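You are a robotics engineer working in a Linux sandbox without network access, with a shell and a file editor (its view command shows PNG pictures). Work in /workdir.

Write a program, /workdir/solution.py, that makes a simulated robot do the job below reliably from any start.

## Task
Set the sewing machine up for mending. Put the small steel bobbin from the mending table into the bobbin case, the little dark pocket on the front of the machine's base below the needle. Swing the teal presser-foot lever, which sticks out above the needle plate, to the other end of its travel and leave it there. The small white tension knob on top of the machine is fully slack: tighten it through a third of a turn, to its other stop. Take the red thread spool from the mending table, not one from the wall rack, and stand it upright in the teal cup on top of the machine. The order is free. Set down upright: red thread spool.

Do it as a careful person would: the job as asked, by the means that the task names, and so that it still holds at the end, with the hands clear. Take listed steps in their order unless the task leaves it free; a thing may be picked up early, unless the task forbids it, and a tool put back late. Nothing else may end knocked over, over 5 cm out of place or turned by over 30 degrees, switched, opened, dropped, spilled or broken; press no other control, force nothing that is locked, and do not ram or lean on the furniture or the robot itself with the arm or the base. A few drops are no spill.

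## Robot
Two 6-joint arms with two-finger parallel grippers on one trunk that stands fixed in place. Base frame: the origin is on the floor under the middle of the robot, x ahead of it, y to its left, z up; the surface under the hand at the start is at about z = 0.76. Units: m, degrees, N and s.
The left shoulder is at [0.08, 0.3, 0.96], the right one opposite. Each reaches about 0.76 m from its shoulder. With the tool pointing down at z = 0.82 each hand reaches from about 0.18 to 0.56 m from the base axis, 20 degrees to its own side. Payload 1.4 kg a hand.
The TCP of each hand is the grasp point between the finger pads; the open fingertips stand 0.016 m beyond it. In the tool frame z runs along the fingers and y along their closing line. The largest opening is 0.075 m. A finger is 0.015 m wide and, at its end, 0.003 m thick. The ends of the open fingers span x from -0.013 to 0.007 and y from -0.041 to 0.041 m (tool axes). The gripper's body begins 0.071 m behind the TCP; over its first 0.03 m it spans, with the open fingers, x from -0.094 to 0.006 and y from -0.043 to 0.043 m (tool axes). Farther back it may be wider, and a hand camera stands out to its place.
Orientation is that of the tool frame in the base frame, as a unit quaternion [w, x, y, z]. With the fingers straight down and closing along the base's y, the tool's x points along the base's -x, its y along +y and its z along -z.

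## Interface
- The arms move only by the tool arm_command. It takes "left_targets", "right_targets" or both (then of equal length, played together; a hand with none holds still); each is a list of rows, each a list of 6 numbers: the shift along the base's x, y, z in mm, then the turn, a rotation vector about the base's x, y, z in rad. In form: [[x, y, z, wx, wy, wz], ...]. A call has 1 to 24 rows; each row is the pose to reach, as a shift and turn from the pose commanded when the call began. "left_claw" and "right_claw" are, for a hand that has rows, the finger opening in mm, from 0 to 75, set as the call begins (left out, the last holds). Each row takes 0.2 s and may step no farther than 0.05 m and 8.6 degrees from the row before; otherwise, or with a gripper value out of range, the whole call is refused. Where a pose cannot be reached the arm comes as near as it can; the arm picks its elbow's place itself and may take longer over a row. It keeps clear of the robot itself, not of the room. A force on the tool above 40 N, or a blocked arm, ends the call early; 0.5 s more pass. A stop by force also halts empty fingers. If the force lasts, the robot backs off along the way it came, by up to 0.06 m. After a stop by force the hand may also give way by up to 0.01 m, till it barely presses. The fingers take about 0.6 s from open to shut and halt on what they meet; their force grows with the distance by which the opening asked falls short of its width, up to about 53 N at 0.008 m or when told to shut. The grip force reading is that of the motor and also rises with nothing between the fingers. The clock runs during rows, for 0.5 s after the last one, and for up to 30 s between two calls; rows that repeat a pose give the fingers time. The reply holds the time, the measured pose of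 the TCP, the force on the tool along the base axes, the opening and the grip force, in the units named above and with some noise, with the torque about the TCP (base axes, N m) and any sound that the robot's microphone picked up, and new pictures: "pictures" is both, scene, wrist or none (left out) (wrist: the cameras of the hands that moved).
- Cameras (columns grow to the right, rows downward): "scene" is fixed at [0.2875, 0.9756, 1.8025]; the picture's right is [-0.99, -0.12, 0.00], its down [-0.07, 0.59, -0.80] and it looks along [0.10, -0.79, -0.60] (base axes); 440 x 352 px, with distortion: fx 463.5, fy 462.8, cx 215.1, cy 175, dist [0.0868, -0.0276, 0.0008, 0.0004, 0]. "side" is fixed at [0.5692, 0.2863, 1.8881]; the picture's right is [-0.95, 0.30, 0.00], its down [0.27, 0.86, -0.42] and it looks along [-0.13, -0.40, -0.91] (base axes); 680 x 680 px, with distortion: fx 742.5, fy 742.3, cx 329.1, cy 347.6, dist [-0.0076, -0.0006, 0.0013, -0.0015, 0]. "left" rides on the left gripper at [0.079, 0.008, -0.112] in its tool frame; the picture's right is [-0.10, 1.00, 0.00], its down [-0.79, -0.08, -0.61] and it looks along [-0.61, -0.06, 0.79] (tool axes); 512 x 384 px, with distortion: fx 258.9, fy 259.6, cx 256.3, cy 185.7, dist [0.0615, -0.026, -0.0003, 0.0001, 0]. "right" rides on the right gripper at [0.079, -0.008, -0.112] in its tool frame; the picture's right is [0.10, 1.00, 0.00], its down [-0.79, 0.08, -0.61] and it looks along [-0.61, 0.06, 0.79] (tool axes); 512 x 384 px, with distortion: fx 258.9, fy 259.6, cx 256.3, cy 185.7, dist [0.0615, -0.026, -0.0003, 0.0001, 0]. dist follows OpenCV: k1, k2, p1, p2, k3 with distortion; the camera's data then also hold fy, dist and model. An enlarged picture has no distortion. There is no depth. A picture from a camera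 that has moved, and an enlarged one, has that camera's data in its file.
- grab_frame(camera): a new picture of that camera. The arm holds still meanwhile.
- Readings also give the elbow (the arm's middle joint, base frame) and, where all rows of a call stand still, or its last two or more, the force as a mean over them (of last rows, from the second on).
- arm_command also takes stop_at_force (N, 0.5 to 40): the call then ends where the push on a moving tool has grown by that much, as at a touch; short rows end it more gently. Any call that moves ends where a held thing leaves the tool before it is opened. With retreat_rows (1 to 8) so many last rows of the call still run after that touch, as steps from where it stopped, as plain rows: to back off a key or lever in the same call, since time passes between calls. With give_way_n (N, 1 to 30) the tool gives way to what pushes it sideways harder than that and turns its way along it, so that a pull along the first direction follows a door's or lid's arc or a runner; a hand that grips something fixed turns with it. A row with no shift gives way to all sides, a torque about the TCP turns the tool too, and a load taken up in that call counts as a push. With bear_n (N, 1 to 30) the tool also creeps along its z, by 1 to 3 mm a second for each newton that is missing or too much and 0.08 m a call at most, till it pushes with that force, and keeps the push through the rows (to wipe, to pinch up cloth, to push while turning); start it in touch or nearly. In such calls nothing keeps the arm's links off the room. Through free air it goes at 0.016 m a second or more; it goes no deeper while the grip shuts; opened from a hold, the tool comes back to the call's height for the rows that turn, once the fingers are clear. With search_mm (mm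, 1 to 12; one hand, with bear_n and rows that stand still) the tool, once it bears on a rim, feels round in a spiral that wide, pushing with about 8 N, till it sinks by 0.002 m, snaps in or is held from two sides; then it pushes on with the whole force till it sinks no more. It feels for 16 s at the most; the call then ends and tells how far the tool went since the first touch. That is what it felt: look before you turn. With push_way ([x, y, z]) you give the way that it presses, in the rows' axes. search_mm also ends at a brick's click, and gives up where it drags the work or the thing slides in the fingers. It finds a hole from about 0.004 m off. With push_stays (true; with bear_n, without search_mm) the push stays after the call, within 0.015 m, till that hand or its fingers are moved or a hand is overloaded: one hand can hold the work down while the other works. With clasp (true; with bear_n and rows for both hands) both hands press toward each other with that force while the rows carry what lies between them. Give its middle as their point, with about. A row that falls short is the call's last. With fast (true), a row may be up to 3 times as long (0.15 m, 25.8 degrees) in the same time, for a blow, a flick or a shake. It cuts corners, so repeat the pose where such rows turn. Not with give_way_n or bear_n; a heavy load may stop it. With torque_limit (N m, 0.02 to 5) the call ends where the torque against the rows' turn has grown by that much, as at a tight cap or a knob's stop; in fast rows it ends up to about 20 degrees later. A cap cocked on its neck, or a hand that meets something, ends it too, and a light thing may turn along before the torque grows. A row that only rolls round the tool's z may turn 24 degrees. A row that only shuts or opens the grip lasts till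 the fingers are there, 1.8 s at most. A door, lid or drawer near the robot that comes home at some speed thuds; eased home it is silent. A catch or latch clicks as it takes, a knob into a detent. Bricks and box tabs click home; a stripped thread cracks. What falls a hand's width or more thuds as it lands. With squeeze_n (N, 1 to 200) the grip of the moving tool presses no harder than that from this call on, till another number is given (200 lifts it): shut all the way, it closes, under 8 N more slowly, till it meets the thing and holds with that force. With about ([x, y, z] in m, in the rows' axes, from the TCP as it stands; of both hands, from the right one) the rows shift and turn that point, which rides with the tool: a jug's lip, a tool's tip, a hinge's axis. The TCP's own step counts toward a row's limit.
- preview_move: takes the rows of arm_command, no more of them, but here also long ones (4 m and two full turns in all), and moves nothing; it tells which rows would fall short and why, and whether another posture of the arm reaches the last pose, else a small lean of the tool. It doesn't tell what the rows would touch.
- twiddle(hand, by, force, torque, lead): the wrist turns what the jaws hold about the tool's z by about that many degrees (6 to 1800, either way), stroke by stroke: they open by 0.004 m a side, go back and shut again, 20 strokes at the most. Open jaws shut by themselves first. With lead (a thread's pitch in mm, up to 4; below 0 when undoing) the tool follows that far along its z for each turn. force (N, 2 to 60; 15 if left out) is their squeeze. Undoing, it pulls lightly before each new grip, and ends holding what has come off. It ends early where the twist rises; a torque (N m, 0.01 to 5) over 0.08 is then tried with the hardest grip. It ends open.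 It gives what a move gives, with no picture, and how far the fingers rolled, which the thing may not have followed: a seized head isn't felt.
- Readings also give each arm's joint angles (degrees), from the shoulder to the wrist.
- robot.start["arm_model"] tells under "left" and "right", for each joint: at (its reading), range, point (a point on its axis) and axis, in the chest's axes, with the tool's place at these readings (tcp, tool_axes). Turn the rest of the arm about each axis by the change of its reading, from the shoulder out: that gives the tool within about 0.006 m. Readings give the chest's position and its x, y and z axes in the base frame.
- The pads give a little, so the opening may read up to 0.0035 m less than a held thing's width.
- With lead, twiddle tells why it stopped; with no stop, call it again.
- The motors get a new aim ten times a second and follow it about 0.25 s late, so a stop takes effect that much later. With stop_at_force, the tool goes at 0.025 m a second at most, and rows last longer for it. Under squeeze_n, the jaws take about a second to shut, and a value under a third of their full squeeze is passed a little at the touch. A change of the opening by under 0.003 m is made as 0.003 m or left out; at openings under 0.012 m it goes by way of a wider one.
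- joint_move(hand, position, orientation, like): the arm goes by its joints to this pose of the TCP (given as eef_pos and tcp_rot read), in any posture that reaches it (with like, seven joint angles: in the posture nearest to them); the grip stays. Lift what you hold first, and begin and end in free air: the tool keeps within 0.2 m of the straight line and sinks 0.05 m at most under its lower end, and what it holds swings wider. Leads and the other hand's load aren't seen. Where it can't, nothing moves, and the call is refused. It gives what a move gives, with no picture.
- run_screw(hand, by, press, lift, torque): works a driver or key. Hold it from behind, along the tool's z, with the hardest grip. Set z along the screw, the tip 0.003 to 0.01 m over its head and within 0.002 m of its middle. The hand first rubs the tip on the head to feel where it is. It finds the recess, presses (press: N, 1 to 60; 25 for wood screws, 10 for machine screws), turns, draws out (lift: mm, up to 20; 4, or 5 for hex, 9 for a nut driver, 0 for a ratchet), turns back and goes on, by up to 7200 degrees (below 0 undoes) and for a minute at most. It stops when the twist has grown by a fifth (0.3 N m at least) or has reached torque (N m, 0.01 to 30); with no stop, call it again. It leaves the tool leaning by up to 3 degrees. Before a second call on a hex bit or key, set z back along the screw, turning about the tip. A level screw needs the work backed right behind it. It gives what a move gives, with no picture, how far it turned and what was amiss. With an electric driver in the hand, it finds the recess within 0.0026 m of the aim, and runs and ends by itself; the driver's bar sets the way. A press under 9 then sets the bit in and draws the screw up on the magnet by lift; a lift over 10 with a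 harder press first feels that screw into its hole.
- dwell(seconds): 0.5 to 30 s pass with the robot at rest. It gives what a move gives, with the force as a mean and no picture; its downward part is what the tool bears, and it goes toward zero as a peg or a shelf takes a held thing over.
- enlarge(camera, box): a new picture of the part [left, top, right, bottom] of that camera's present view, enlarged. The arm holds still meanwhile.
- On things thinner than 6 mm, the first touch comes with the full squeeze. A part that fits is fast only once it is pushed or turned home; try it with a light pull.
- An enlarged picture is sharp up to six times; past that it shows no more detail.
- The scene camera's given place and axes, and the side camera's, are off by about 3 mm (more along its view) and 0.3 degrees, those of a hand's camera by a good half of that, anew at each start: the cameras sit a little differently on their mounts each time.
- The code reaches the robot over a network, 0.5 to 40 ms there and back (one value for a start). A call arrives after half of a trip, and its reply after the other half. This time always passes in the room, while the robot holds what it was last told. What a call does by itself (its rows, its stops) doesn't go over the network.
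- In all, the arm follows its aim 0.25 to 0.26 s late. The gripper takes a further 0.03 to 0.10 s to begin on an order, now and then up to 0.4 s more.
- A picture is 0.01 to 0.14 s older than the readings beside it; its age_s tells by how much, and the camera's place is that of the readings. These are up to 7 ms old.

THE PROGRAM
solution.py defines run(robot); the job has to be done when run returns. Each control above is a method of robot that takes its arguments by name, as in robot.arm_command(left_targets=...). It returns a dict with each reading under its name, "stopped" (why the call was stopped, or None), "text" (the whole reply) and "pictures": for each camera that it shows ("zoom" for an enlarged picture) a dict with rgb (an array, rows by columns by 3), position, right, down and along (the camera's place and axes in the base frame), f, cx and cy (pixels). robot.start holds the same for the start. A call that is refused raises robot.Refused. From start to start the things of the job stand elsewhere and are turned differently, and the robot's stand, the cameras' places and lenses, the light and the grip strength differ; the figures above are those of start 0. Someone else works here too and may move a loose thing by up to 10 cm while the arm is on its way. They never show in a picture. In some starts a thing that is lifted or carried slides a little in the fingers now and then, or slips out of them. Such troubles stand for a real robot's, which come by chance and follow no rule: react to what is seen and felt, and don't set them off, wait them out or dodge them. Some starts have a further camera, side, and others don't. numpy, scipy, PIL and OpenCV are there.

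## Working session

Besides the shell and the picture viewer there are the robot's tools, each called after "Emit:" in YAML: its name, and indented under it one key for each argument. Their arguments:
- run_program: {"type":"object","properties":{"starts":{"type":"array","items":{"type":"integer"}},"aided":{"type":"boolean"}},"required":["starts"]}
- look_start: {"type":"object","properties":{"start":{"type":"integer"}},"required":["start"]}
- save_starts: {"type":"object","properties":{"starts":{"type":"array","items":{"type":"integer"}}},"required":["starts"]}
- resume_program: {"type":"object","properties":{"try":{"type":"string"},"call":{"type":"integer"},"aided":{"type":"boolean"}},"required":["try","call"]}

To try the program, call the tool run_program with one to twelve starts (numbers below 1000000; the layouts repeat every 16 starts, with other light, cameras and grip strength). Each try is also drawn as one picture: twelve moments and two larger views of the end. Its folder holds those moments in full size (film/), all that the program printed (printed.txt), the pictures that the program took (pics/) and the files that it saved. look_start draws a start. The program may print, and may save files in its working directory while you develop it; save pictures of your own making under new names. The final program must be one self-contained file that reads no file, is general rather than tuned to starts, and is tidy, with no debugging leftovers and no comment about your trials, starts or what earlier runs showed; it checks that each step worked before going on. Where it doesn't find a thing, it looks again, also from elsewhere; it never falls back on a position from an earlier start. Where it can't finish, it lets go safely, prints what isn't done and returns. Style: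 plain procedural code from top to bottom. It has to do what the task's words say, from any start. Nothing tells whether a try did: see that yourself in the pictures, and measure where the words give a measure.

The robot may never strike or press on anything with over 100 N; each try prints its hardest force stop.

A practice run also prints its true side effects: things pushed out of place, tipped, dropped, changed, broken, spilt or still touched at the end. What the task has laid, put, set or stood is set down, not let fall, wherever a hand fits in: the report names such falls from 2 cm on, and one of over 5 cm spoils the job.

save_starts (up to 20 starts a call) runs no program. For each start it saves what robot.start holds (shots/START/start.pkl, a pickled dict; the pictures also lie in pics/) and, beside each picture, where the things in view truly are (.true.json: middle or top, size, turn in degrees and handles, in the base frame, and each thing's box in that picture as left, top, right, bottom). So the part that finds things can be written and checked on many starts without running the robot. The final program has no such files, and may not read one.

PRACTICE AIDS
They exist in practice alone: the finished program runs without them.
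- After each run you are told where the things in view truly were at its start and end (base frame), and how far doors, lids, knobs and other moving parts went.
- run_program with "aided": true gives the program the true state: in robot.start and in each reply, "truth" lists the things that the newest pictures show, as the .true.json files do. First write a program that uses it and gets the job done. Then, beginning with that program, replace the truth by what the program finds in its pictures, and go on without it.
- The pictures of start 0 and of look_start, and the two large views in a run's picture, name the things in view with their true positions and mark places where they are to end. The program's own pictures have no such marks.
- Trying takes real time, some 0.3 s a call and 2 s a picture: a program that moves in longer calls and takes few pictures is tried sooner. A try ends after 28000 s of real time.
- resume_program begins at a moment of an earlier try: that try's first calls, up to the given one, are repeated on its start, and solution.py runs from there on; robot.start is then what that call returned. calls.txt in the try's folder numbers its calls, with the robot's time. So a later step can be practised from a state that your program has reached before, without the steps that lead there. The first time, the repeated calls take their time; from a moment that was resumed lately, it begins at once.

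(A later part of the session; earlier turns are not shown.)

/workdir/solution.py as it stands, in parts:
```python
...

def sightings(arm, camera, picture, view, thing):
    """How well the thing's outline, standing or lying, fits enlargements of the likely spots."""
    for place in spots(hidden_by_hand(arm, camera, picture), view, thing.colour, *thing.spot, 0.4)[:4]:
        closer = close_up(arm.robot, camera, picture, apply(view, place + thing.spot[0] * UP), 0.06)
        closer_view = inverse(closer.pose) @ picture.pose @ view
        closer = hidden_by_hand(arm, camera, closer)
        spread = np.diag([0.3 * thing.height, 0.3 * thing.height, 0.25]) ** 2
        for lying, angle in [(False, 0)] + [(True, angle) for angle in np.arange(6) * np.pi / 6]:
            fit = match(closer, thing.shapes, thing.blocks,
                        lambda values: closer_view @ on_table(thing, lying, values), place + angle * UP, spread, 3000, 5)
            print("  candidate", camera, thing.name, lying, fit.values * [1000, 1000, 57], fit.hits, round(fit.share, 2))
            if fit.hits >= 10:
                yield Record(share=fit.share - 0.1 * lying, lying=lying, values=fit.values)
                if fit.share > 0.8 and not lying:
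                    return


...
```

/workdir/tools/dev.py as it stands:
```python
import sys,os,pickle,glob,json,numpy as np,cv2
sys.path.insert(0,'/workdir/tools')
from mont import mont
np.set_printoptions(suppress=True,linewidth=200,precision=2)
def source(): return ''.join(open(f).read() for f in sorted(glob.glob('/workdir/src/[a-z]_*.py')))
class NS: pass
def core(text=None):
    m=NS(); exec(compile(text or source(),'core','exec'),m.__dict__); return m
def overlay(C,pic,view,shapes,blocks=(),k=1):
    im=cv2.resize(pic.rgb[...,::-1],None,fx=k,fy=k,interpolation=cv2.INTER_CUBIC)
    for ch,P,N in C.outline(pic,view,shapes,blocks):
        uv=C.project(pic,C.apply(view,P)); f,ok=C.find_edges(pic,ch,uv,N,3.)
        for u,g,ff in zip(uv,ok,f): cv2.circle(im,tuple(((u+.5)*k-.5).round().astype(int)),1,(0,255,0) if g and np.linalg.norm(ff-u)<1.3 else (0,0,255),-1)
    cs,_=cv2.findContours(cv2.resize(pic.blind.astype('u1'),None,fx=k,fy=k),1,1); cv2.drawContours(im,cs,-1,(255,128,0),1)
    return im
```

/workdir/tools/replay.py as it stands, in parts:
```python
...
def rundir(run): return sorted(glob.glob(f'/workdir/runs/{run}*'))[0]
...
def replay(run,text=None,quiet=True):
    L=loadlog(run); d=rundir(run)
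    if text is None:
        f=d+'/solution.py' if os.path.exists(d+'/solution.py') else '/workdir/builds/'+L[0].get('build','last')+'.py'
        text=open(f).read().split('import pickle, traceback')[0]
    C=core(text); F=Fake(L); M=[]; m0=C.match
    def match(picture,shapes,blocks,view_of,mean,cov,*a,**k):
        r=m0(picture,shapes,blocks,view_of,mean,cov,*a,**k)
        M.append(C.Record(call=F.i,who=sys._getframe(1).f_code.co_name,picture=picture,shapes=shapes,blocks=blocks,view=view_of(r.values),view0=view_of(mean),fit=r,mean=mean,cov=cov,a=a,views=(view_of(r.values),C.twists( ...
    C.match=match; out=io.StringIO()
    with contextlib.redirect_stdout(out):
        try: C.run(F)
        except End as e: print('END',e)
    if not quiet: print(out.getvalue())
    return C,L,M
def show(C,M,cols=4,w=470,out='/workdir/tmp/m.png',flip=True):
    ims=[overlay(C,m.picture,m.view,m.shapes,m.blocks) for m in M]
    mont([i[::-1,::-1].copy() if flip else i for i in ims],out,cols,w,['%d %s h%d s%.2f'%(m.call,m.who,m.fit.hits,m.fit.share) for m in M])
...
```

Emit:
run_program:
  starts: [2,4,7,10]
  aided: true

```text
start 2: the program ran to its end; ended at 356 s after 388 calls; force stops 0; side effects: none; picture: runs/019_start2/film.png
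truly, at the start (base frame, m): wound bobbin middle [0.433, -0.047, 0.766], turned 54.0 degrees; sewing machine bobbin case top [0.543, 0.046, 0.792], turned -90.0 degrees; sewing machine foot lever middle [0.589, 0.002, 0.948], turned to 0.0 degrees (shut 0.0, open 35.0); sewing machine tension dial middle [0.658, -0.04, 1.06], turned to 0.0 degrees (shut 0.0, open 120.0); red thread spool middle [0.387, -0.208, 0.787], turned 107.0 degrees; sewing machine spool cup top [0.668, -0.19, 1.052], turned -90.0 degrees; blue thread spool middle [0.448, -0.35, 0.787], turned 0.0 degrees; denim patch middle [0.447, 0.243, 0.761], its own corners [[0.488, 0.166, 0.761], [0.513, 0.292, 0.761], [0.408, 0.319, 0.761], [0.384, 0.193, 0.761]], 100% lying open; white thread spool middle [0.458, -0.39, 0.787], turned 0.0 degrees; sewing machine power switch middle [0.556, -0.25, 0.796], turned to -0.0 degrees (shut 0.0, open 20.0); sewing machine stitch dial middle [0.581, -0.225, 0.9], turned to 0.0 degrees (shut 0.0, open 120.0); bobbin winder spindle middle [0.6, -0.48, 0.8], turned to -0.0 degrees (shut 0.0, open 360.0); sewing machine hand wheel middle [0.658, -0.302, 1.0], turned to -0.0 degrees (shut 0.0, open 360.0); bobbin winder button middle [0.56, -0.52, 0.797], slid to -0.0 (shut 0.0, open 0.003); bobbin winder middle [0.588, -0.52, 0.788], turned -90.0 degrees; sewing machine middle [0.633, -0.1, 0.916], turned -90.0 degrees
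truly, at the end (base frame, m): wound bobbin middle [0.543, 0.049, 0.8], turned 79.0 degrees; sewing machine bobbin case top [0.543, 0.046, 0.792], turned -90.0 degrees; sewing machine foot lever middle [0.59, 0.002, 0.94], turned to 7.4 degrees (shut 0.0, open 35.0); sewing machine tension dial middle [0.658, -0.04, 1.06], turned to 0.0 degrees (shut 0.0, open 120.0); red thread spool middle [0.387, -0.208, 0.787], turned 107.0 degrees; sewing machine spool cup top [0.668, -0.19, 1.052], turned -90.0 degrees; blue thread spool middle [0.448, -0.35, 0.787], turned 0.0 degrees; white thread spool middle [0.458, -0.39, 0.787], turned 0.0 degrees; denim patch middle [0.447, 0.243, 0.761], its own corners [[0.488, 0.166, 0.761], [0.513, 0.292, 0.761], [0.408, 0.319, 0.761], [0.384, 0.193, 0.761]], 100% lying open; sewing machine stitch dial middle [0.581, -0.225, 0.9], turned to 0.0 degrees (shut 0.0, open 120.0); sewing machine power switch middle [0.556, -0.25, 0.796], turned to -0.0 degrees (shut 0.0, open 20.0); sewing machine hand wheel middle [0.658, -0.302, 1.0], turned to 0.0 degrees (shut 0.0, open 360.0); bobbin winder button middle [0.56, -0.52, 0.797], slid to -0.0 (shut 0.0, open 0.003); sewing machine start button middle [0.604, 0.048, 0.94], slid to -0.0 (shut 0.0, open 0.003); bobbin winder spindle middle [0.6, -0.48, 0.8], turned to -0.0 degrees (shut 0.0, open 360.0); sewing machine middle [0.633, -0.1, 0.916], turned -90.0 degrees
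truly, parts that move: sewing machine foot lever turns from 0 (shut) to 35 (open) degrees: 0 at the start, 0 to 7.8 on the way, 7.4 at the end; sewing machine tension dial turns from 0 (shut) to 120 (open) degrees: 0 at the start, 0 to 0 on the way, 0 at the end; sewing machine power switch turns from 0 (shut) to 20 (open) degrees: -0 at the start, -0 to -0 on the way, -0 at the end; sewing machine stitch dial turns from 0 (shut) to 120 (open) degrees: 0 at the start, 0 to 0 on the way, 0 at the end; bobbin winder spindle turns from 0 (shut) to 360 (open) degrees: -0 at the start, -0 to -0 on the way, -0 at the end; sewing machine hand wheel turns from 0 (shut) to 360 (open) degrees: -0 at the start, -0 to -0 on the way, 0 at the end; bobbin winder button slides from 0 (shut) to 3 (open) mm: -0 at the start, -0 to -0 on the way, -0 at the end; sewing machine needle bar slides from 0 (shut) to 24 (open) mm: -0 at the start, -0 to -0 on the way, -0 at the end
57 Trouble with the bobbin: laid down
113 Trouble with the bobbin: the bobbin sits askew in the fingers
199 Trouble with the bobbin: the bobbin does not lie flat in its case
250 Trouble with the bobbin: the bobbin is no longer where it was
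295 Trouble with the bobbin: the bobbin is not to be seen on the table
340 Trouble with the bobbin: the bobbin is not to be seen on the table
385 Trouble with the bobbin: the bobbin is not to be seen on the table
389 Not done: bobbin

start 4: the program ran to its end; ended at 291 s after 305 calls; force stops 0; side effects: none; picture: runs/019_start4/film.png
truly, at the start (base frame, m): wound bobbin middle [0.468, -0.094, 0.766], turned -4.0 degrees; sewing machine bobbin case top [0.543, 0.046, 0.792], turned -90.0 degrees; sewing machine foot lever middle [0.589, 0.002, 0.948], turned to 0.0 degrees (shut 0.0, open 35.0); sewing machine tension dial middle [0.658, -0.04, 1.06], turned to 0.0 degrees (shut 0.0, open 120.0); red thread spool middle [0.463, -0.252, 0.787], turned 27.0 degrees; sewing machine spool cup top [0.668, -0.19, 1.052], turned -90.0 degrees; blue thread spool middle [0.448, -0.35, 0.787], turned 0.0 degrees; white thread spool middle [0.458, -0.39, 0.787], turned 0.0 degrees; denim patch middle [0.447, 0.243, 0.761], its own corners [[0.488, 0.166, 0.761], [0.513, 0.292, 0.761], [0.408, 0.319, 0.761], [0.384, 0.193, 0.761]], 100% lying open; sewing machine power switch middle [0.556, -0.25, 0.796], turned to -0.0 degrees (shut 0.0, open 20.0); sewing machine stitch dial middle [0.581, -0.225, 0.9], turned to 0.0 degrees (shut 0.0, open 120.0); bobbin winder spindle middle [0.6, -0.48, 0.8], turned to -0.0 degrees (shut 0.0, open 360.0); sewing machine hand wheel middle [0.658, -0.302, 1.0], turned to -0.0 degrees (shut 0.0, open 360.0); bobbin winder button middle [0.56, -0.52, 0.797], slid to -0.0 (shut 0.0, open 0.003); bobbin winder middle [0.588, -0.52, 0.788], turned -90.0 degrees; sewing machine middle [0.633, -0.1, 0.916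], turned -90.0 degrees
truly, at the end (base frame, m): wound bobbin middle [0.37, 0.129, 0.766], turned -14.0 degrees; sewing machine bobbin case top [0.543, 0.046, 0.792], turned -90.0 degrees; sewing machine foot lever middle [0.589, 0.002, 0.948], turned to 0.0 degrees (shut 0.0, open 35.0); sewing machine tension dial middle [0.658, -0.04, 1.06], turned to 0.0 degrees (shut 0.0, open 120.0); red thread spool middle [0.463, -0.252, 0.787], turned 27.0 degrees; sewing machine spool cup top [0.668, -0.19, 1.052], turned -90.0 degrees; blue thread spool middle [0.448, -0.35, 0.787], turned 0.0 degrees; white thread spool middle [0.458, -0.39, 0.787], turned 0.0 degrees; sewing machine stitch dial middle [0.581, -0.225, 0.9], turned to 0.0 degrees (shut 0.0, open 120.0); denim patch middle [0.447, 0.243, 0.761], its own corners [[0.488, 0.166, 0.761], [0.513, 0.292, 0.761], [0.408, 0.319, 0.761], [0.384, 0.193, 0.761]], 100% lying open; sewing machine power switch middle [0.556, -0.25, 0.796], turned to -0.0 degrees (shut 0.0, open 20.0); sewing machine hand wheel middle [0.658, -0.302, 1.0], turned to -0.0 degrees (shut 0.0, open 360.0); bobbin winder button middle [0.56, -0.52, 0.797], slid to -0.0 (shut 0.0, open 0.003); bobbin winder spindle middle [0.6, -0.48, 0.8], turned to -0.0 degrees (shut 0.0, open 360.0); sewing machine start button middle [0.604, 0.048, 0.94], slid to -0.0 (shut 0.0, open 0.003); sewing machine middle [0.633, -0.1, 0.916], turned -90.0 degrees
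truly, parts that move: sewing machine foot lever turns from 0 (shut) to 35 (open) degrees: 0 at the start, 0 to 0 on the way, 0 at the end; sewing machine tension dial turns from 0 (shut) to 120 (open) degrees: 0 at the start, 0 to 0 on the way, 0 at the end; sewing machine power switch turns from 0 (shut) to 20 (open) degrees: -0 at the start, -0 to -0 on the way, -0 at the end; sewing machine stitch dial turns from 0 (shut) to 120 (open) degrees: 0 at the start, 0 to 0 on the way, 0 at the end; bobbin winder spindle turns from 0 (shut) to 360 (open) degrees: -0 at the start, -0 to -0 on the way, -0 at the end; sewing machine hand wheel turns from 0 (shut) to 360 (open) degrees: -0 at the start, -0 to -0 on the way, -0 at the end; bobbin winder button slides from 0 (shut) to 3 (open) mm: -0 at the start, -0 to -0 on the way, -0 at the end; sewing machine start button slides from 0 (shut) to 3 (open) mm: -0 at the start, -0 to -0 on the way, -0 at the end
67 Trouble with the bobbin: laid down
101 Trouble with the bobbin: the bobbin is not to be seen on the table
134 Trouble with the bobbin: the bobbin is not to be seen on the table
167 Trouble with the bobbin: the bobbin is not to be seen on the table
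200 Trouble with the bobbin: the bobbin is not to be seen on the table
233 Trouble with the bobbin: the bobbin is not to be seen on the table
288 Trouble with the bobbin: the bobbin sits askew in the fingers
306 Not done: bobbin

start 7: the program ran to its end; ended at 218 s after 194 calls; force stops 0; side effects: none; picture: runs/019_start7/film.png
truly, at the start (base frame, m): wound bobbin middle [0.362, 0.004, 0.766], turned 137.0 degrees; sewing machine bobbin case top [0.493, 0.096, 0.792], turned -90.0 degrees; sewing machine foot lever middle [0.539, 0.052, 0.948], turned to 0.0 degrees (shut 0.0, open 35.0); sewing machine tension dial middle [0.608, 0.01, 1.06], turned to 0.0 degrees (shut 0.0, open 120.0); red thread spool middle [0.319, -0.13, 0.787], turned -34.0 degrees; sewing machine spool cup top [0.618, -0.14, 1.052], turned -90.0 degrees; blue thread spool middle [0.398, -0.3, 0.787], turned 0.0 degrees; white thread spool middle [0.408, -0.34, 0.787], turned 0.0 degrees; denim patch middle [0.397, 0.293, 0.761], its own corners [[0.438, 0.216, 0.761], [0.463, 0.342, 0.761], [0.358, 0.369, 0.761], [0.334, 0.243, 0.761]], 100% lying open; sewing machine power switch middle [0.506, -0.2, 0.796], turned to -0.0 degrees (shut 0.0, open 20.0); sewing machine stitch dial middle [0.531, -0.175, 0.9], turned to 0.0 degrees (shut 0.0, open 120.0); bobbin winder spindle middle [0.55, -0.43, 0.8], turned to -0.0 degrees (shut 0.0, open 360.0); bobbin winder button middle [0.51, -0.47, 0.797], slid to -0.0 (shut 0.0, open 0.003); bobbin winder middle [0.538, -0.47, 0.788], turned -90.0 degrees; sewing machine hand wheel middle [0.608, -0.252, 1.0], turned to -0.0 degrees (shut 0.0, open 360.0); sewing machine middle [0.583, -0.05, 0.916], turned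 -90.0 degrees
truly, at the end (base frame, m): wound bobbin middle [0.491, 0.092, 0.8], turned 179.0 degrees; sewing machine bobbin case top [0.493, 0.096, 0.792], turned -90.0 degrees; sewing machine foot lever middle [0.539, 0.052, 0.948], turned to 0.0 degrees (shut 0.0, open 35.0); sewing machine tension dial middle [0.608, 0.01, 1.06], turned to 0.0 degrees (shut 0.0, open 120.0); red thread spool middle [0.319, -0.13, 0.787], turned -34.0 degrees; sewing machine spool cup top [0.618, -0.14, 1.052], turned -90.0 degrees; blue thread spool middle [0.398, -0.3, 0.787], turned 0.0 degrees; white thread spool middle [0.408, -0.34, 0.787], turned 0.0 degrees; sewing machine stitch dial middle [0.531, -0.175, 0.9], turned to 0.0 degrees (shut 0.0, open 120.0); sewing machine hand wheel middle [0.608, -0.252, 1.0], turned to -0.0 degrees (shut 0.0, open 360.0); sewing machine power switch middle [0.506, -0.2, 0.796], turned to -0.0 degrees (shut 0.0, open 20.0); denim patch middle [0.397, 0.293, 0.761], its own corners [[0.438, 0.216, 0.761], [0.463, 0.342, 0.761], [0.358, 0.369, 0.761], [0.334, 0.243, 0.761]], 100% lying open; bobbin winder button middle [0.51, -0.47, 0.797], slid to -0.0 (shut 0.0, open 0.003); bobbin winder spindle middle [0.55, -0.43, 0.8], turned to -0.0 degrees (shut 0.0, open 360.0); bobbin winder middle [0.538, -0.47, 0.788], turned -90.0 degrees; sewing machine middle [0.583, -0.05, 0.916], turned -90.0 degrees
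truly, parts that move: sewing machine foot lever turns from 0 (shut) to 35 (open) degrees: 0 at the start, 0 to 0.2 on the way, 0 at the end; sewing machine tension dial turns from 0 (shut) to 120 (open) degrees: 0 at the start, 0 to 0 on the way, 0 at the end; sewing machine power switch turns from 0 (shut) to 20 (open) degrees: -0 at the start, -0 to -0 on the way, -0 at the end; sewing machine stitch dial turns from 0 (shut) to 120 (open) degrees: 0 at the start, 0 to 0 on the way, 0 at the end; bobbin winder spindle turns from 0 (shut) to 360 (open) degrees: -0 at the start, -0 to -0 on the way, -0 at the end; bobbin winder button slides from 0 (shut) to 3 (open) mm: -0 at the start, -0 to -0 on the way, -0 at the end; sewing machine hand wheel turns from 0 (shut) to 360 (open) degrees: -0 at the start, -0 to -0 on the way, -0 at the end; sewing machine start button slides from 0 (shut) to 3 (open) mm: -0 at the start, -0 to -0 on the way, -0 at the end
57 Trouble with the bobbin: laid down
92 Trouble with the bobbin: the bobbin sits askew in the fingers
132 Trouble with the bobbin: the left arm was stopped: stopped in row 2 (left hand): the held thing left the tool; the commanded pose is now the measured one

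start 10: the program ran to its end; ended at 343 s after 366 calls; force stops 0; side effects: none; picture: runs/019_start10/film.png
truly, at the start (base frame, m): wound bobbin middle [0.477, 0.0, 0.766], turned -108.0 degrees; sewing machine bobbin case top [0.543, 0.046, 0.792], turned -90.0 degrees; sewing machine foot lever middle [0.589, 0.002, 0.948], turned to 0.0 degrees (shut 0.0, open 35.0); sewing machine tension dial middle [0.658, -0.04, 1.06], turned to 0.0 degrees (shut 0.0, open 120.0); red thread spool middle [0.449, -0.145, 0.787], turned 145.0 degrees; sewing machine spool cup top [0.668, -0.19, 1.052], turned -90.0 degrees; blue thread spool middle [0.448, -0.35, 0.787], turned 0.0 degrees; denim patch middle [0.447, 0.243, 0.761], its own corners [[0.488, 0.166, 0.761], [0.513, 0.292, 0.761], [0.408, 0.319, 0.761], [0.384, 0.193, 0.761]], 100% lying open; white thread spool middle [0.458, -0.39, 0.787], turned 0.0 degrees; sewing machine power switch middle [0.556, -0.25, 0.796], turned to -0.0 degrees (shut 0.0, open 20.0); sewing machine stitch dial middle [0.581, -0.225, 0.9], turned to 0.0 degrees (shut 0.0, open 120.0); bobbin winder spindle middle [0.6, -0.48, 0.8], turned to -0.0 degrees (shut 0.0, open 360.0); sewing machine hand wheel middle [0.658, -0.302, 1.0], turned to -0.0 degrees (shut 0.0, open 360.0); bobbin winder button middle [0.56, -0.52, 0.797], slid to -0.0 (shut 0.0, open 0.003); sewing machine middle [0.633, -0.1, 0.916], turned -90.0 degrees; bobbin winder middle [0.588, -0.52, 0.788], turned -90.0 degrees
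truly, at the end (base frame, m): wound bobbin middle [0.547, 0.048, 0.803], turned -90.0 degrees; sewing machine bobbin case top [0.543, 0.046, 0.792], turned -90.0 degrees; sewing machine foot lever middle [0.589, 0.002, 0.948], turned to 0.0 degrees (shut 0.0, open 35.0); sewing machine tension dial middle [0.658, -0.04, 1.06], turned to 0.0 degrees (shut 0.0, open 120.0); red thread spool middle [0.449, -0.145, 0.787], turned 145.0 degrees; sewing machine spool cup top [0.668, -0.19, 1.052], turned -90.0 degrees; blue thread spool middle [0.448, -0.35, 0.787], turned 0.0 degrees; white thread spool middle [0.458, -0.39, 0.787], turned 0.0 degrees; denim patch middle [0.447, 0.243, 0.761], its own corners [[0.488, 0.166, 0.761], [0.513, 0.292, 0.761], [0.408, 0.319, 0.761], [0.384, 0.193, 0.761]], 100% lying open; sewing machine stitch dial middle [0.581, -0.225, 0.9], turned to 0.0 degrees (shut 0.0, open 120.0); sewing machine power switch middle [0.556, -0.25, 0.796], turned to -0.0 degrees (shut 0.0, open 20.0); sewing machine hand wheel middle [0.658, -0.302, 1.0], turned to -0.0 degrees (shut 0.0, open 360.0); sewing machine start button middle [0.604, 0.048, 0.94], slid to -0.0 (shut 0.0, open 0.003); bobbin winder button middle [0.56, -0.52, 0.797], slid to -0.0 (shut 0.0, open 0.003); bobbin winder spindle middle [0.6, -0.48, 0.8], turned to -0.0 degrees (shut 0.0, open 360.0); sewing machine middle [0.633, -0.1, 0.916], turned -90.0 degrees
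truly, parts that move: sewing machine foot lever turns from 0 (shut) to 35 (open) degrees: 0 at the start, 0 to 2.1 on the way, 0 at the end; sewing machine tension dial turns from 0 (shut) to 120 (open) degrees: 0 at the start, 0 to 0 on the way, 0 at the end; sewing machine power switch turns from 0 (shut) to 20 (open) degrees: -0 at the start, -0 to -0 on the way, -0 at the end; sewing machine stitch dial turns from 0 (shut) to 120 (open) degrees: 0 at the start, 0 to 0 on the way, 0 at the end; bobbin winder spindle turns from 0 (shut) to 360 (open) degrees: -0 at the start, -0 to -0 on the way, -0 at the end; sewing machine hand wheel turns from 0 (shut) to 360 (open) degrees: -0 at the start, -0 to -0 on the way, -0 at the end; bobbin winder button slides from 0 (shut) to 3 (open) mm: -0 at the start, -0 to -0 on the way, -0 at the end; sewing machine start button slides from 0 (shut) to 3 (open) mm: -0 at the start, -0 to -0 on the way, -0 at the end
61 Trouble with the bobbin: laid down
93 Trouble with the bobbin: the bobbin sits askew in the fingers
175 Trouble with the bobbin: the bobbin does not lie flat in its case
223 Trouble with the bobbin: the bobbin is not to be seen on the table
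269 Trouble with the bobbin: the bobbin is not to be seen on the table
316 Trouble with the bobbin: the bobbin is not to be seen on the table
363 Trouble with the bobbin: the bobbin is not to be seen on the table
367 Not done: bobbin
```

```bash
cd /workdir && for s in 2 ; do echo == $s; awk '$1>=35 && $1<=256' runs/019_start$s/debug.txt | grep -v 'candidate.* 0\.[0-4][0-9]*$' | cut -c1-170; done
```

```text
== 2
35   track bobbin [-213.5   52.9    0. ] 176 0.86 0.1
38   track bobbin [-212.7   52.3   -0. ] 192 0.9 0.5
41   track bobbin [-212.6   50.8    0. ] 194 0.96 0.8
45    gripped foot [-107.5  -95.1  -34. ] est-true [ 1.5 -3.1 -0.1] tilt 0 0 gap 0.0192
48     load fit [-0.1  0.5  0.1 -0.  -0.2  0. ] 184 0.91 0.6
49    lifted foot [-109.1  -91.5  -18. ] est-true [ 2.9 -0.6 -0.2] tilt 1 1 gap 0.0192
51 laying [-254.   189.8    0. ] 12
57 laid (array([-249.8,  195. ,   14.6]), 90, 116.0)
57 Trouble with the bobbin: laid down
64   candidate left bobbin True [-247.7  192.5   26. ] 63 0.58
64   candidate left bobbin True [-247.7  192.5   26.2] 63 0.58
64   candidate left bobbin True [-247.7  192.5   26.5] 64 0.59
71   candidate scene bobbin True [-246.1  193.8   35.5] 38 0.51
77   candidate left bobbin True [-248.3  192.5   26.6] 66 0.65
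77   candidate left bobbin True [-248.3  192.5   26.7] 67 0.66
82   candidate side bobbin True [-249.   192.7   26.1] 71 0.76
82   candidate side bobbin True [-249.   192.7   26.2] 71 0.76
82   candidate side bobbin True [-248.6  192.9   35.2] 49 0.52
90   candidate scene bobbin True [-248.   192.2   26. ] 44 0.59
90   obstacles [-262. -108.   55.] [-190. -292.   55.] [-200. -250.   55.] [-258.   396.    11.7] [-260. -110.   55.] [-188. -292.   55.] [-198. -250.   55.] [-360.  180.
90   grasp True 12 (np.float64(0.026839083098106745), np.float64(26.21027602841277), -15)
94   track bobbin [-248.1  191.7   26.2] 96 0.62 0.4
97   track bobbin [-248.2  192.1   26.3] 142 0.72 0.7
100   track bobbin [-248.1  192.1   26.4] 179 0.86 0.4
108    gripped foot [-148.   43.  -25.] est-true [ 1.2 -0.4 -1. ] tilt 90 90 gap 0.0196
111     load fit [-0.  -0.4 -0.1 -0.   0.2  0. ] 186 0.91 0.5
112    lifted foot [-150.9   43.8   -6.5] est-true [ 0.3 -0.6  0.4] tilt 91 91 gap 0.0196
113 Trouble with the bobbin: the bobbin sits askew in the fingers
118     load fit [-0.   1.1  0.6  0.   0.1 -0.1] 201 0.99 1.2
118   grasp False 23 (0.023, np.float64(-49.53943238140431), np.float64(48.0))
118   put down (-0.27, np.float64(0.22301329119593089), 0) -49.53943238140431 48.0 26.55650489792576
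124    table foot [-167.7   78.7  -30.4] est-true [ 3.  -3.3 -1.1] tilt 27 27 gap 0.0196
139   candidate scene bobbin False [-275.5  227.9   -0. ] 64 0.79
142   obstacles [-262. -108.   55.] [-190. -292.   55.] [-200. -250.   55.] [-188. -290.   55.] [-198. -250.   55.]
142   grasp False 21 (0.0235, np.float64(-44.297697479255945), 48)
146   track bobbin [-275.1  228.     0. ] 181 0.87 0.5
149   track bobbin [-274.8  227.3    0. ] 172 0.82 0.5
152   track bobbin [-275.1  226.7   -0. ] 198 0.99 1.8
155    gripped foot [-169.9   81.   -34. ] est-true [ 0.1 -1.  -0.1] tilt 0 1 gap 0.0192
158     load fit [-1.4  0.8  1.1 -0.5  0.1  0.6] 195 0.97 1.7
159    lifted foot [-168.3   79.8  -11.2] est-true [ 1.7 -1.4 -0.4] tilt 1 1 gap 0.0192
163     load fit [-0.2 -0.8  1.3 -0.2  0.2  0.2] 181 0.9 1.2
164    near foot [-79.2   1.8  39.5] est-true [ 0.8 -0.2  0.4] tilt 0 0 gap 0.0192
167     load fit [ 0.   0.6 -0.3  0.  -0.2  0. ] 182 0.9 0.6
168    near foot [-49.2   0.1  38.2] est-true [1.8 0.  0.1] tilt 1 0 gap 0.0192
171     load fit [ 0.1  0.3 -0.   0.   0.1 -0. ] 195 0.96 0.3
172    hover foot [-0.4  0.6 28. ] est-true [ 1.6 -0.5 -0.2] tilt 1 1 gap 0.0192
175     load fit [-0.1 -0.1 -0.2  0.  -0.  -0. ] 189 0.93 0.2
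176    hover foot [ 0.5  1.  18.1] est-true [ 1.5 -0.1 -0. ] tilt 0 0 gap 0.0192
180 miss 321.70547833661516
185   seated [ 1.9 -0.2  0.7  0.   0.1  0. ] 11 0.17 0.9
188   seated [ 1.6 -0.1  0.4  0.  -0.  -0. ] 14 0.23 0.7
191   seated [ 1.7 -0.6  0.5  0.   0.   0. ] 14 0.25 0.8
192 seated False (array([-103.8,  148. ,   49.6]), 38, 78.0)
198    gripped foot [0.2 2.7 0. ] est-true [ 0.2 -0.3 -0.1] tilt 0 0 gap 0.0
199 Trouble with the bobbin: the bobbin does not lie flat in its case
215   candidate scene bobbin True [-197.9  -53.5   -0.3] 67 0.7
245   obstacles [-262. -108.   55.] [-190. -292.   55.] [-200. -250.   55.] [-270.   138.    11.7] [-188. -290.   55.]
245   grasp True 2 (np.float64(0.007183929387651028), np.float64(-90.28327426979376), 45)
249   track bobbin [-197.9  -53.5   -0.3] 0 0.0 0.0
250 Trouble with the bobbin: the bobbin is no longer where it was
```

```bash
cd /workdir && for s in 4 ; do echo == $s; awk '$1>=55' runs/019_start$s/debug.txt | grep -v 'candidate.* 0\.[0-3][0-9]*$' | cut -c1-170 | awk '$1<105 || $1>233'; done;  echo == 10; awk '$1>=55 && $1<225' runs/019_start10/debug.txt | grep -v 'candidate.* 0\.[0-4][0-9]*$' | grep -v 'load fit' | cut -c1-170
```

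```text
== 4
55    gripped foot [ -74. -146.  -34.] est-true [ 3.  -5.  -0.1] tilt 0 0 gap 0.019
58     load fit [-0.9 -0.1 -0.8 -0.1  0.1  0.1] 190 0.94 0.8
59    lifted foot [ -75.8 -146.   -11.6] est-true [ 2.2 -4.   0.3] tilt 0 0 gap 0.019
61 laying [-268.4  238.     0. ] 45
67 laid (array([-265.3,  246.2,    9.8]), 90, 134.0)
67 Trouble with the bobbin: laid down
75   candidate left bobbin True [-265.8  244.4   38.6] 45 0.63
75   candidate left bobbin True [-265.8  244.5   39.3] 45 0.63
77   candidate side bobbin True [-269.4  244.2   29.9] 48 0.47
77   candidate side bobbin True [-269.4  244.6   35.8] 51 0.52
77   candidate side bobbin True [-269.3  244.6   36.1] 50 0.51
82   candidate scene bobbin True [-264.8  249.9   43.4] 50 0.66
82   candidate scene bobbin True [-264.8  249.9   44.2] 50 0.66
82   candidate scene bobbin True [-263.6  250.8   65.5] 44 0.43
88   candidate left bobbin True [-267.1  245.1   43.4] 47 0.58
88   candidate left bobbin True [-266.7  246.2   57.9] 39 0.48
90   candidate left bobbin True [-75.6 481.1 128.1] 56 0.51
93   candidate side bobbin True [-269.3  244.6   32.9] 51 0.52
93   candidate side bobbin True [-269.4  244.6   35.6] 49 0.49
93   candidate side bobbin True [-268.7  245.2   43.3] 63 0.64
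99   candidate scene bobbin True [-190.7 -156.3  170.4] 30 0.41
101 Trouble with the bobbin: the bobbin is not to be seen on the table
239   candidate left bobbin True [-266.2  244.2   38.6] 49 0.66
239   candidate left bobbin True [-267.   245.    44.6] 52 0.73
242   candidate side bobbin True [-269.4  244.4   29.8] 45 0.44
242   candidate side bobbin True [-269.4  244.6   35.9] 52 0.53
242   candidate side bobbin True [-269.4  244.6   36. ] 52 0.53
247   candidate scene bobbin True [-264.8  249.9   43.5] 51 0.67
247   candidate scene bobbin True [-264.8  249.9   44.1] 50 0.66
247   candidate scene bobbin True [-263.4  250.7   63.8] 35 0.44
253   candidate left bobbin True [-267.5  245.    44. ] 51 0.64
253   candidate left bobbin True [-267.   246.2   58.9] 33 0.41
255   candidate left bobbin True [-88.6 484.2 126.9] 49 0.49
255   candidate left bobbin True [-83.5 475.  128.2] 56 0.52
258   candidate side bobbin True [-269.2  244.5   32.9] 49 0.49
258   candidate side bobbin True [-269.4  244.7   35.8] 49 0.49
258   candidate side bobbin True [-268.7  245.1   43.2] 68 0.69
266   obstacles [-186. -152.   55.] [-190. -292.   55.] [-204. -250.   55.] [-188.   172.    11.7] [-182. -148.   55.] [-186. -286.   55.] [-196. -246.   55.]
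266   grasp True 14 (np.float64(0.026580686453379423), np.float64(44.818132411000356), -15)
270   track bobbin [-267.8  244.5   44. ] 108 0.7 0.4
273   track bobbin [-267.8  244.    43.9] 137 0.7 0.7
276   track bobbin [-267.6  243.1   43.7] 178 0.86 1.0
283    gripped foot [-168.3   94.6  -25. ] est-true [ 1.9 -2.3  0. ] tilt 90 89 gap 0.0196
286     load fit [ 1.7  0.6  2.4  0.1 -1.5 -0.4] 184 0.91 2.5
287    lifted foot [-168.2   92.8   -4.8] est-true [-0.1 -3.1 -1.7] tilt 88 89 gap 0.0196
288 Trouble with the bobbin: the bobbin sits askew in the fingers
293     load fit [-1.3 -1.  -0.3  0.  -0.1 -0.1] 199 0.99 1.3
293   grasp False 22 (0.0235, np.float64(-44.731291511075995), np.float64(48.0))
293   put down (-0.27, np.float64(0.22121860576123242), 0) -44.731291511075995 48.0 25.398237466303108
299    table foot [-166.7   77.7  -29.1] est-true [ 4.2 -5.1 -0.8] tilt 26 26 gap 0.0196
306 Not done: bobbin
== 10
55 laying [-254.5  244.9    0. ] 10
61 laid (array([-252.2,  253.1,   10.3]), 90, -47.0)
61 Trouble with the bobbin: laid down
68   candidate left bobbin True [-252.4  252.9   36.9] 63 0.54
68   candidate left bobbin True [-252.9  253.5   43. ] 75 0.64
68   candidate left bobbin True [-252.9  253.6   43.3] 74 0.63
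71   candidate side bobbin True [-254.5  254.4   42.6] 91 0.91
71   candidate side bobbin True [-254.5  254.4   42.7] 92 0.92
71   candidate side bobbin True [-254.5  254.4   42.8] 92 0.92
75   obstacles [-200.  -44.   55.] [-200.  -46.   55.] [-190. -290.   55.] [-200. -250.   55.]
75   grasp True 12 (np.float64(0.02667185035286299), np.float64(42.89917606632451), -15)
79   track bobbin [-254.2  253.4   43.2] 96 0.62 0.5
82   track bobbin [-254.4  253.2   43.2] 142 0.73 0.7
85   track bobbin [-254.3  253.3   43.1] 162 0.78 1.0
88    gripped foot [-153.7  103.4  -25. ] est-true [-0.4 -0.6  0. ] tilt 90 90 gap 0.0195
92    lifted foot [-156.3  104.    -7.3] est-true [-1.  -1.  -0.3] tilt 90 90 gap 0.0195
93 Trouble with the bobbin: the bobbin sits askew in the fingers
98   grasp False 22 (0.0235, np.float64(-44.58702843144567), np.float64(48.0))
98   put down (-0.27, np.float64(0.2191144355378375), 0) -44.58702843144567 48.0 27.141074936575823
104    table foot [-167.1   75.8  -30.1] est-true [ 2.7 -3.1  0.2] tilt 27 27 gap 0.0195
115   candidate side bobbin False [-274.5  224.8   -0. ] 104 0.87
116   obstacles [-200.  -44.   55.] [-200.  -46.   55.] [-190. -290.   55.] [-200. -250.   55.]
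116   grasp False 21 (0.0235, np.float64(-44.147347938942424), 48)
120   track bobbin [-273.   224.6   -0. ] 152 0.76 0.4
123   track bobbin [-272.8  223.7   -0. ] 164 0.82 0.5
126   track bobbin [-273.1  222.4   -0. ] 201 1.0 1.7
131    gripped foot [-169.5   74.9  -34. ] est-true [ 1.5 -1.1 -0.1] tilt 0 0 gap 0.0195
135    lifted foot [-169.2   74.2  -11.9] est-true [ 1.8 -0.8 -0. ] tilt 0 0 gap 0.0195
140    near foot [-77.6   0.6  40.5] est-true [ 1.3 -0.4  0.3] tilt 1 1 gap 0.0195
144    near foot [-50.4   1.8  39.5] est-true [ 1.6 -0.3  0.3] tilt 1 1 gap 0.0195
148    hover foot [ 0.3  1.1 28.6] est-true [ 1.3 -0.  -0.5] tilt 1 1 gap 0.0195
152    hover foot [-0.7  2.4 15.5] est-true [ 1.3 -0.7  0.3] tilt 1 1 gap 0.0195
156 miss 176.64589259566694
161   seated [-1.7  2.2 -0.6  0.  -0.1 -0. ] 18 0.28 1.1
164   seated [-2.4  2.7 -0.7 -0.  -0.2 -0. ] 24 0.39 1.4
167   seated [-2.2  2.7 -0.6 -0.  -0.3  0. ] 19 0.35 1.4
168 seated False (array([-99.2, 147.1,  44.3]), 90, -90.0)
174    gripped foot [ 0.1  0.9 -0. ] est-true [-3.9 -1.1 -3.2] tilt 0 90 gap 0.0321
175 Trouble with the bobbin: the bobbin does not lie flat in its case
223 Trouble with the bobbin: the bobbin is not to be seen on the table
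```

```bash
cd /workdir && cat runs/019_start7/printed.txt | cut -c1-200; awk '$1>=100' runs/019_start7/debug.txt | grep -v 'candidate.* 0\.[0-4][0-9]*$' | cut -c1-170 | head -50; cat > tools/t37.py <<'E'
from replay import *
C,L,M=replay(sys.argv[1],open(rundir(sys.argv[1])+'/solution.py').read().split('import pickle, traceback')[0])
calls=[int(a) for a in sys.argv[2:]]
best={}
for m in M:
    if m.who=='sightings' and m.call in calls and (m.call not in best or m.fit.share>best[m.call].fit.share): best[m.call]=m
show(C,list(best.values()),cols=3,w=512,flip=False)
E
cd tools; timeout 550 python3 t37.py 019_start2 63 70 76 81 89 214
```

```text
57 Trouble with the bobbin: laid down
92 Trouble with the bobbin: the bobbin sits askew in the fingers
132 Trouble with the bobbin: the left arm was stopped: stopped in row 2 (left hand): the held thing left the tool; the commanded pose is now the measured one
103    table foot [-166.2  -72.8  -29.2] est-true [ 2.  -4.2  1. ] tilt 27 27 gap 0.0196
112   candidate left bobbin False [-271.1   75.5   -0. ] 103 0.85
114   obstacles [-280.  -82.   55.] [-190. -292.   55.] [-200. -252.   55.] [-194. -294.   55.] [-204. -254.   55.] [-246.  -440.    11.7]
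114   grasp False 16 (0.0235, np.float64(-60.262951699202475), 48)
118   track bobbin [-270.3   74.7   -0. ] 169 0.83 0.4
121   track bobbin [-269.6   73.5   -0. ] 179 0.85 0.7
124   track bobbin [-269.    72.4   -0. ] 192 0.95 0.8
127    gripped foot [-162.8  -73.   -34. ] est-true [ 3.2 -3.  -0.1] tilt 0 0 gap 0.0194
130     load fit [ 0.2 -0.3  0.  -0.3 -0.4  0.3] 187 0.92 0.7
131    lifted foot [-164.   -71.8  -13.5] est-true [ 3.  -1.9  0.3] tilt 0 0 gap 0.0194
132 Trouble with the bobbin: the left arm was stopped: stopped in row 2 (left hand): the held thing left the tool; the commanded pose is now the measured one
141   candidate side bobbin False [-290.2  110.7    0. ] 102 0.9
142   obstacles [-280.  -82.   55.] [-190. -292.   55.] [-200. -252.   55.] [-194. -294.   55.] [-202. -256.   55.] [-246.  -440.    11.7]
142   grasp False 14 (0.023, np.float64(-63.414802152529205), 48)
146   track bobbin [-288.9  111.4    0. ] 180 0.87 0.6
149   track bobbin [-288.   110.2   -0. ] 181 0.87 0.8
152   track bobbin [-287.2  109.6   -0. ] 188 0.93 0.7
156    gripped foot [-182.5  -36.6  -34. ] est-true [ 4.5 -4.6 -1.1] tilt 0 2 gap 0.0169
159     load fit [ 0.3 -0.  -1.7  0.2  1.3 -0.2] 173 0.85 1.6
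160    lifted foot [-185.9  -34.   -13.2] est-true [ 3.2 -3.1 -0.4] tilt 2 3 gap 0.0169
164     load fit [ 0.5 -0.3 -0.8  0.1  0.8 -0.1] 164 0.81 1.0
165    near foot [-80.7   2.9  38. ] est-true [ 2.3 -0.1 -0.2] tilt 1 1 gap 0.0169
168     load fit [ 0.1  0.2 -0.5  0.   0.3 -0. ] 164 0.81 0.5
169    near foot [-52.4   3.6  40.3] est-true [ 2.7 -0.3  0.1] tilt 1 1 gap 0.0169
172     load fit [ 0.2 -0.  -0.4 -0.  -0.   0. ] 178 0.88 0.3
173    hover foot [ 1.2 -2.2 30.4] est-true [ 1.2 -0.1  0.2] tilt 1 1 gap 0.0169
176     load fit [ 0.2 -0.  -0.2  0.  -0.2  0. ] 171 0.84 0.2
177    hover foot [-0.8  0.5 16.9] est-true [ 1.2  0.6 -0.2] tilt 0 0 gap 0.0169
184 miss 301.2441302826255
189   seated [-1.  -3.6 -0.  -0.1 -0.1 -0. ] 67 1.0 1.3
190 seated True (array([-110.1,  142.7,   43.8]), 0, 179.0)
195 Done: the machine is set up.
```

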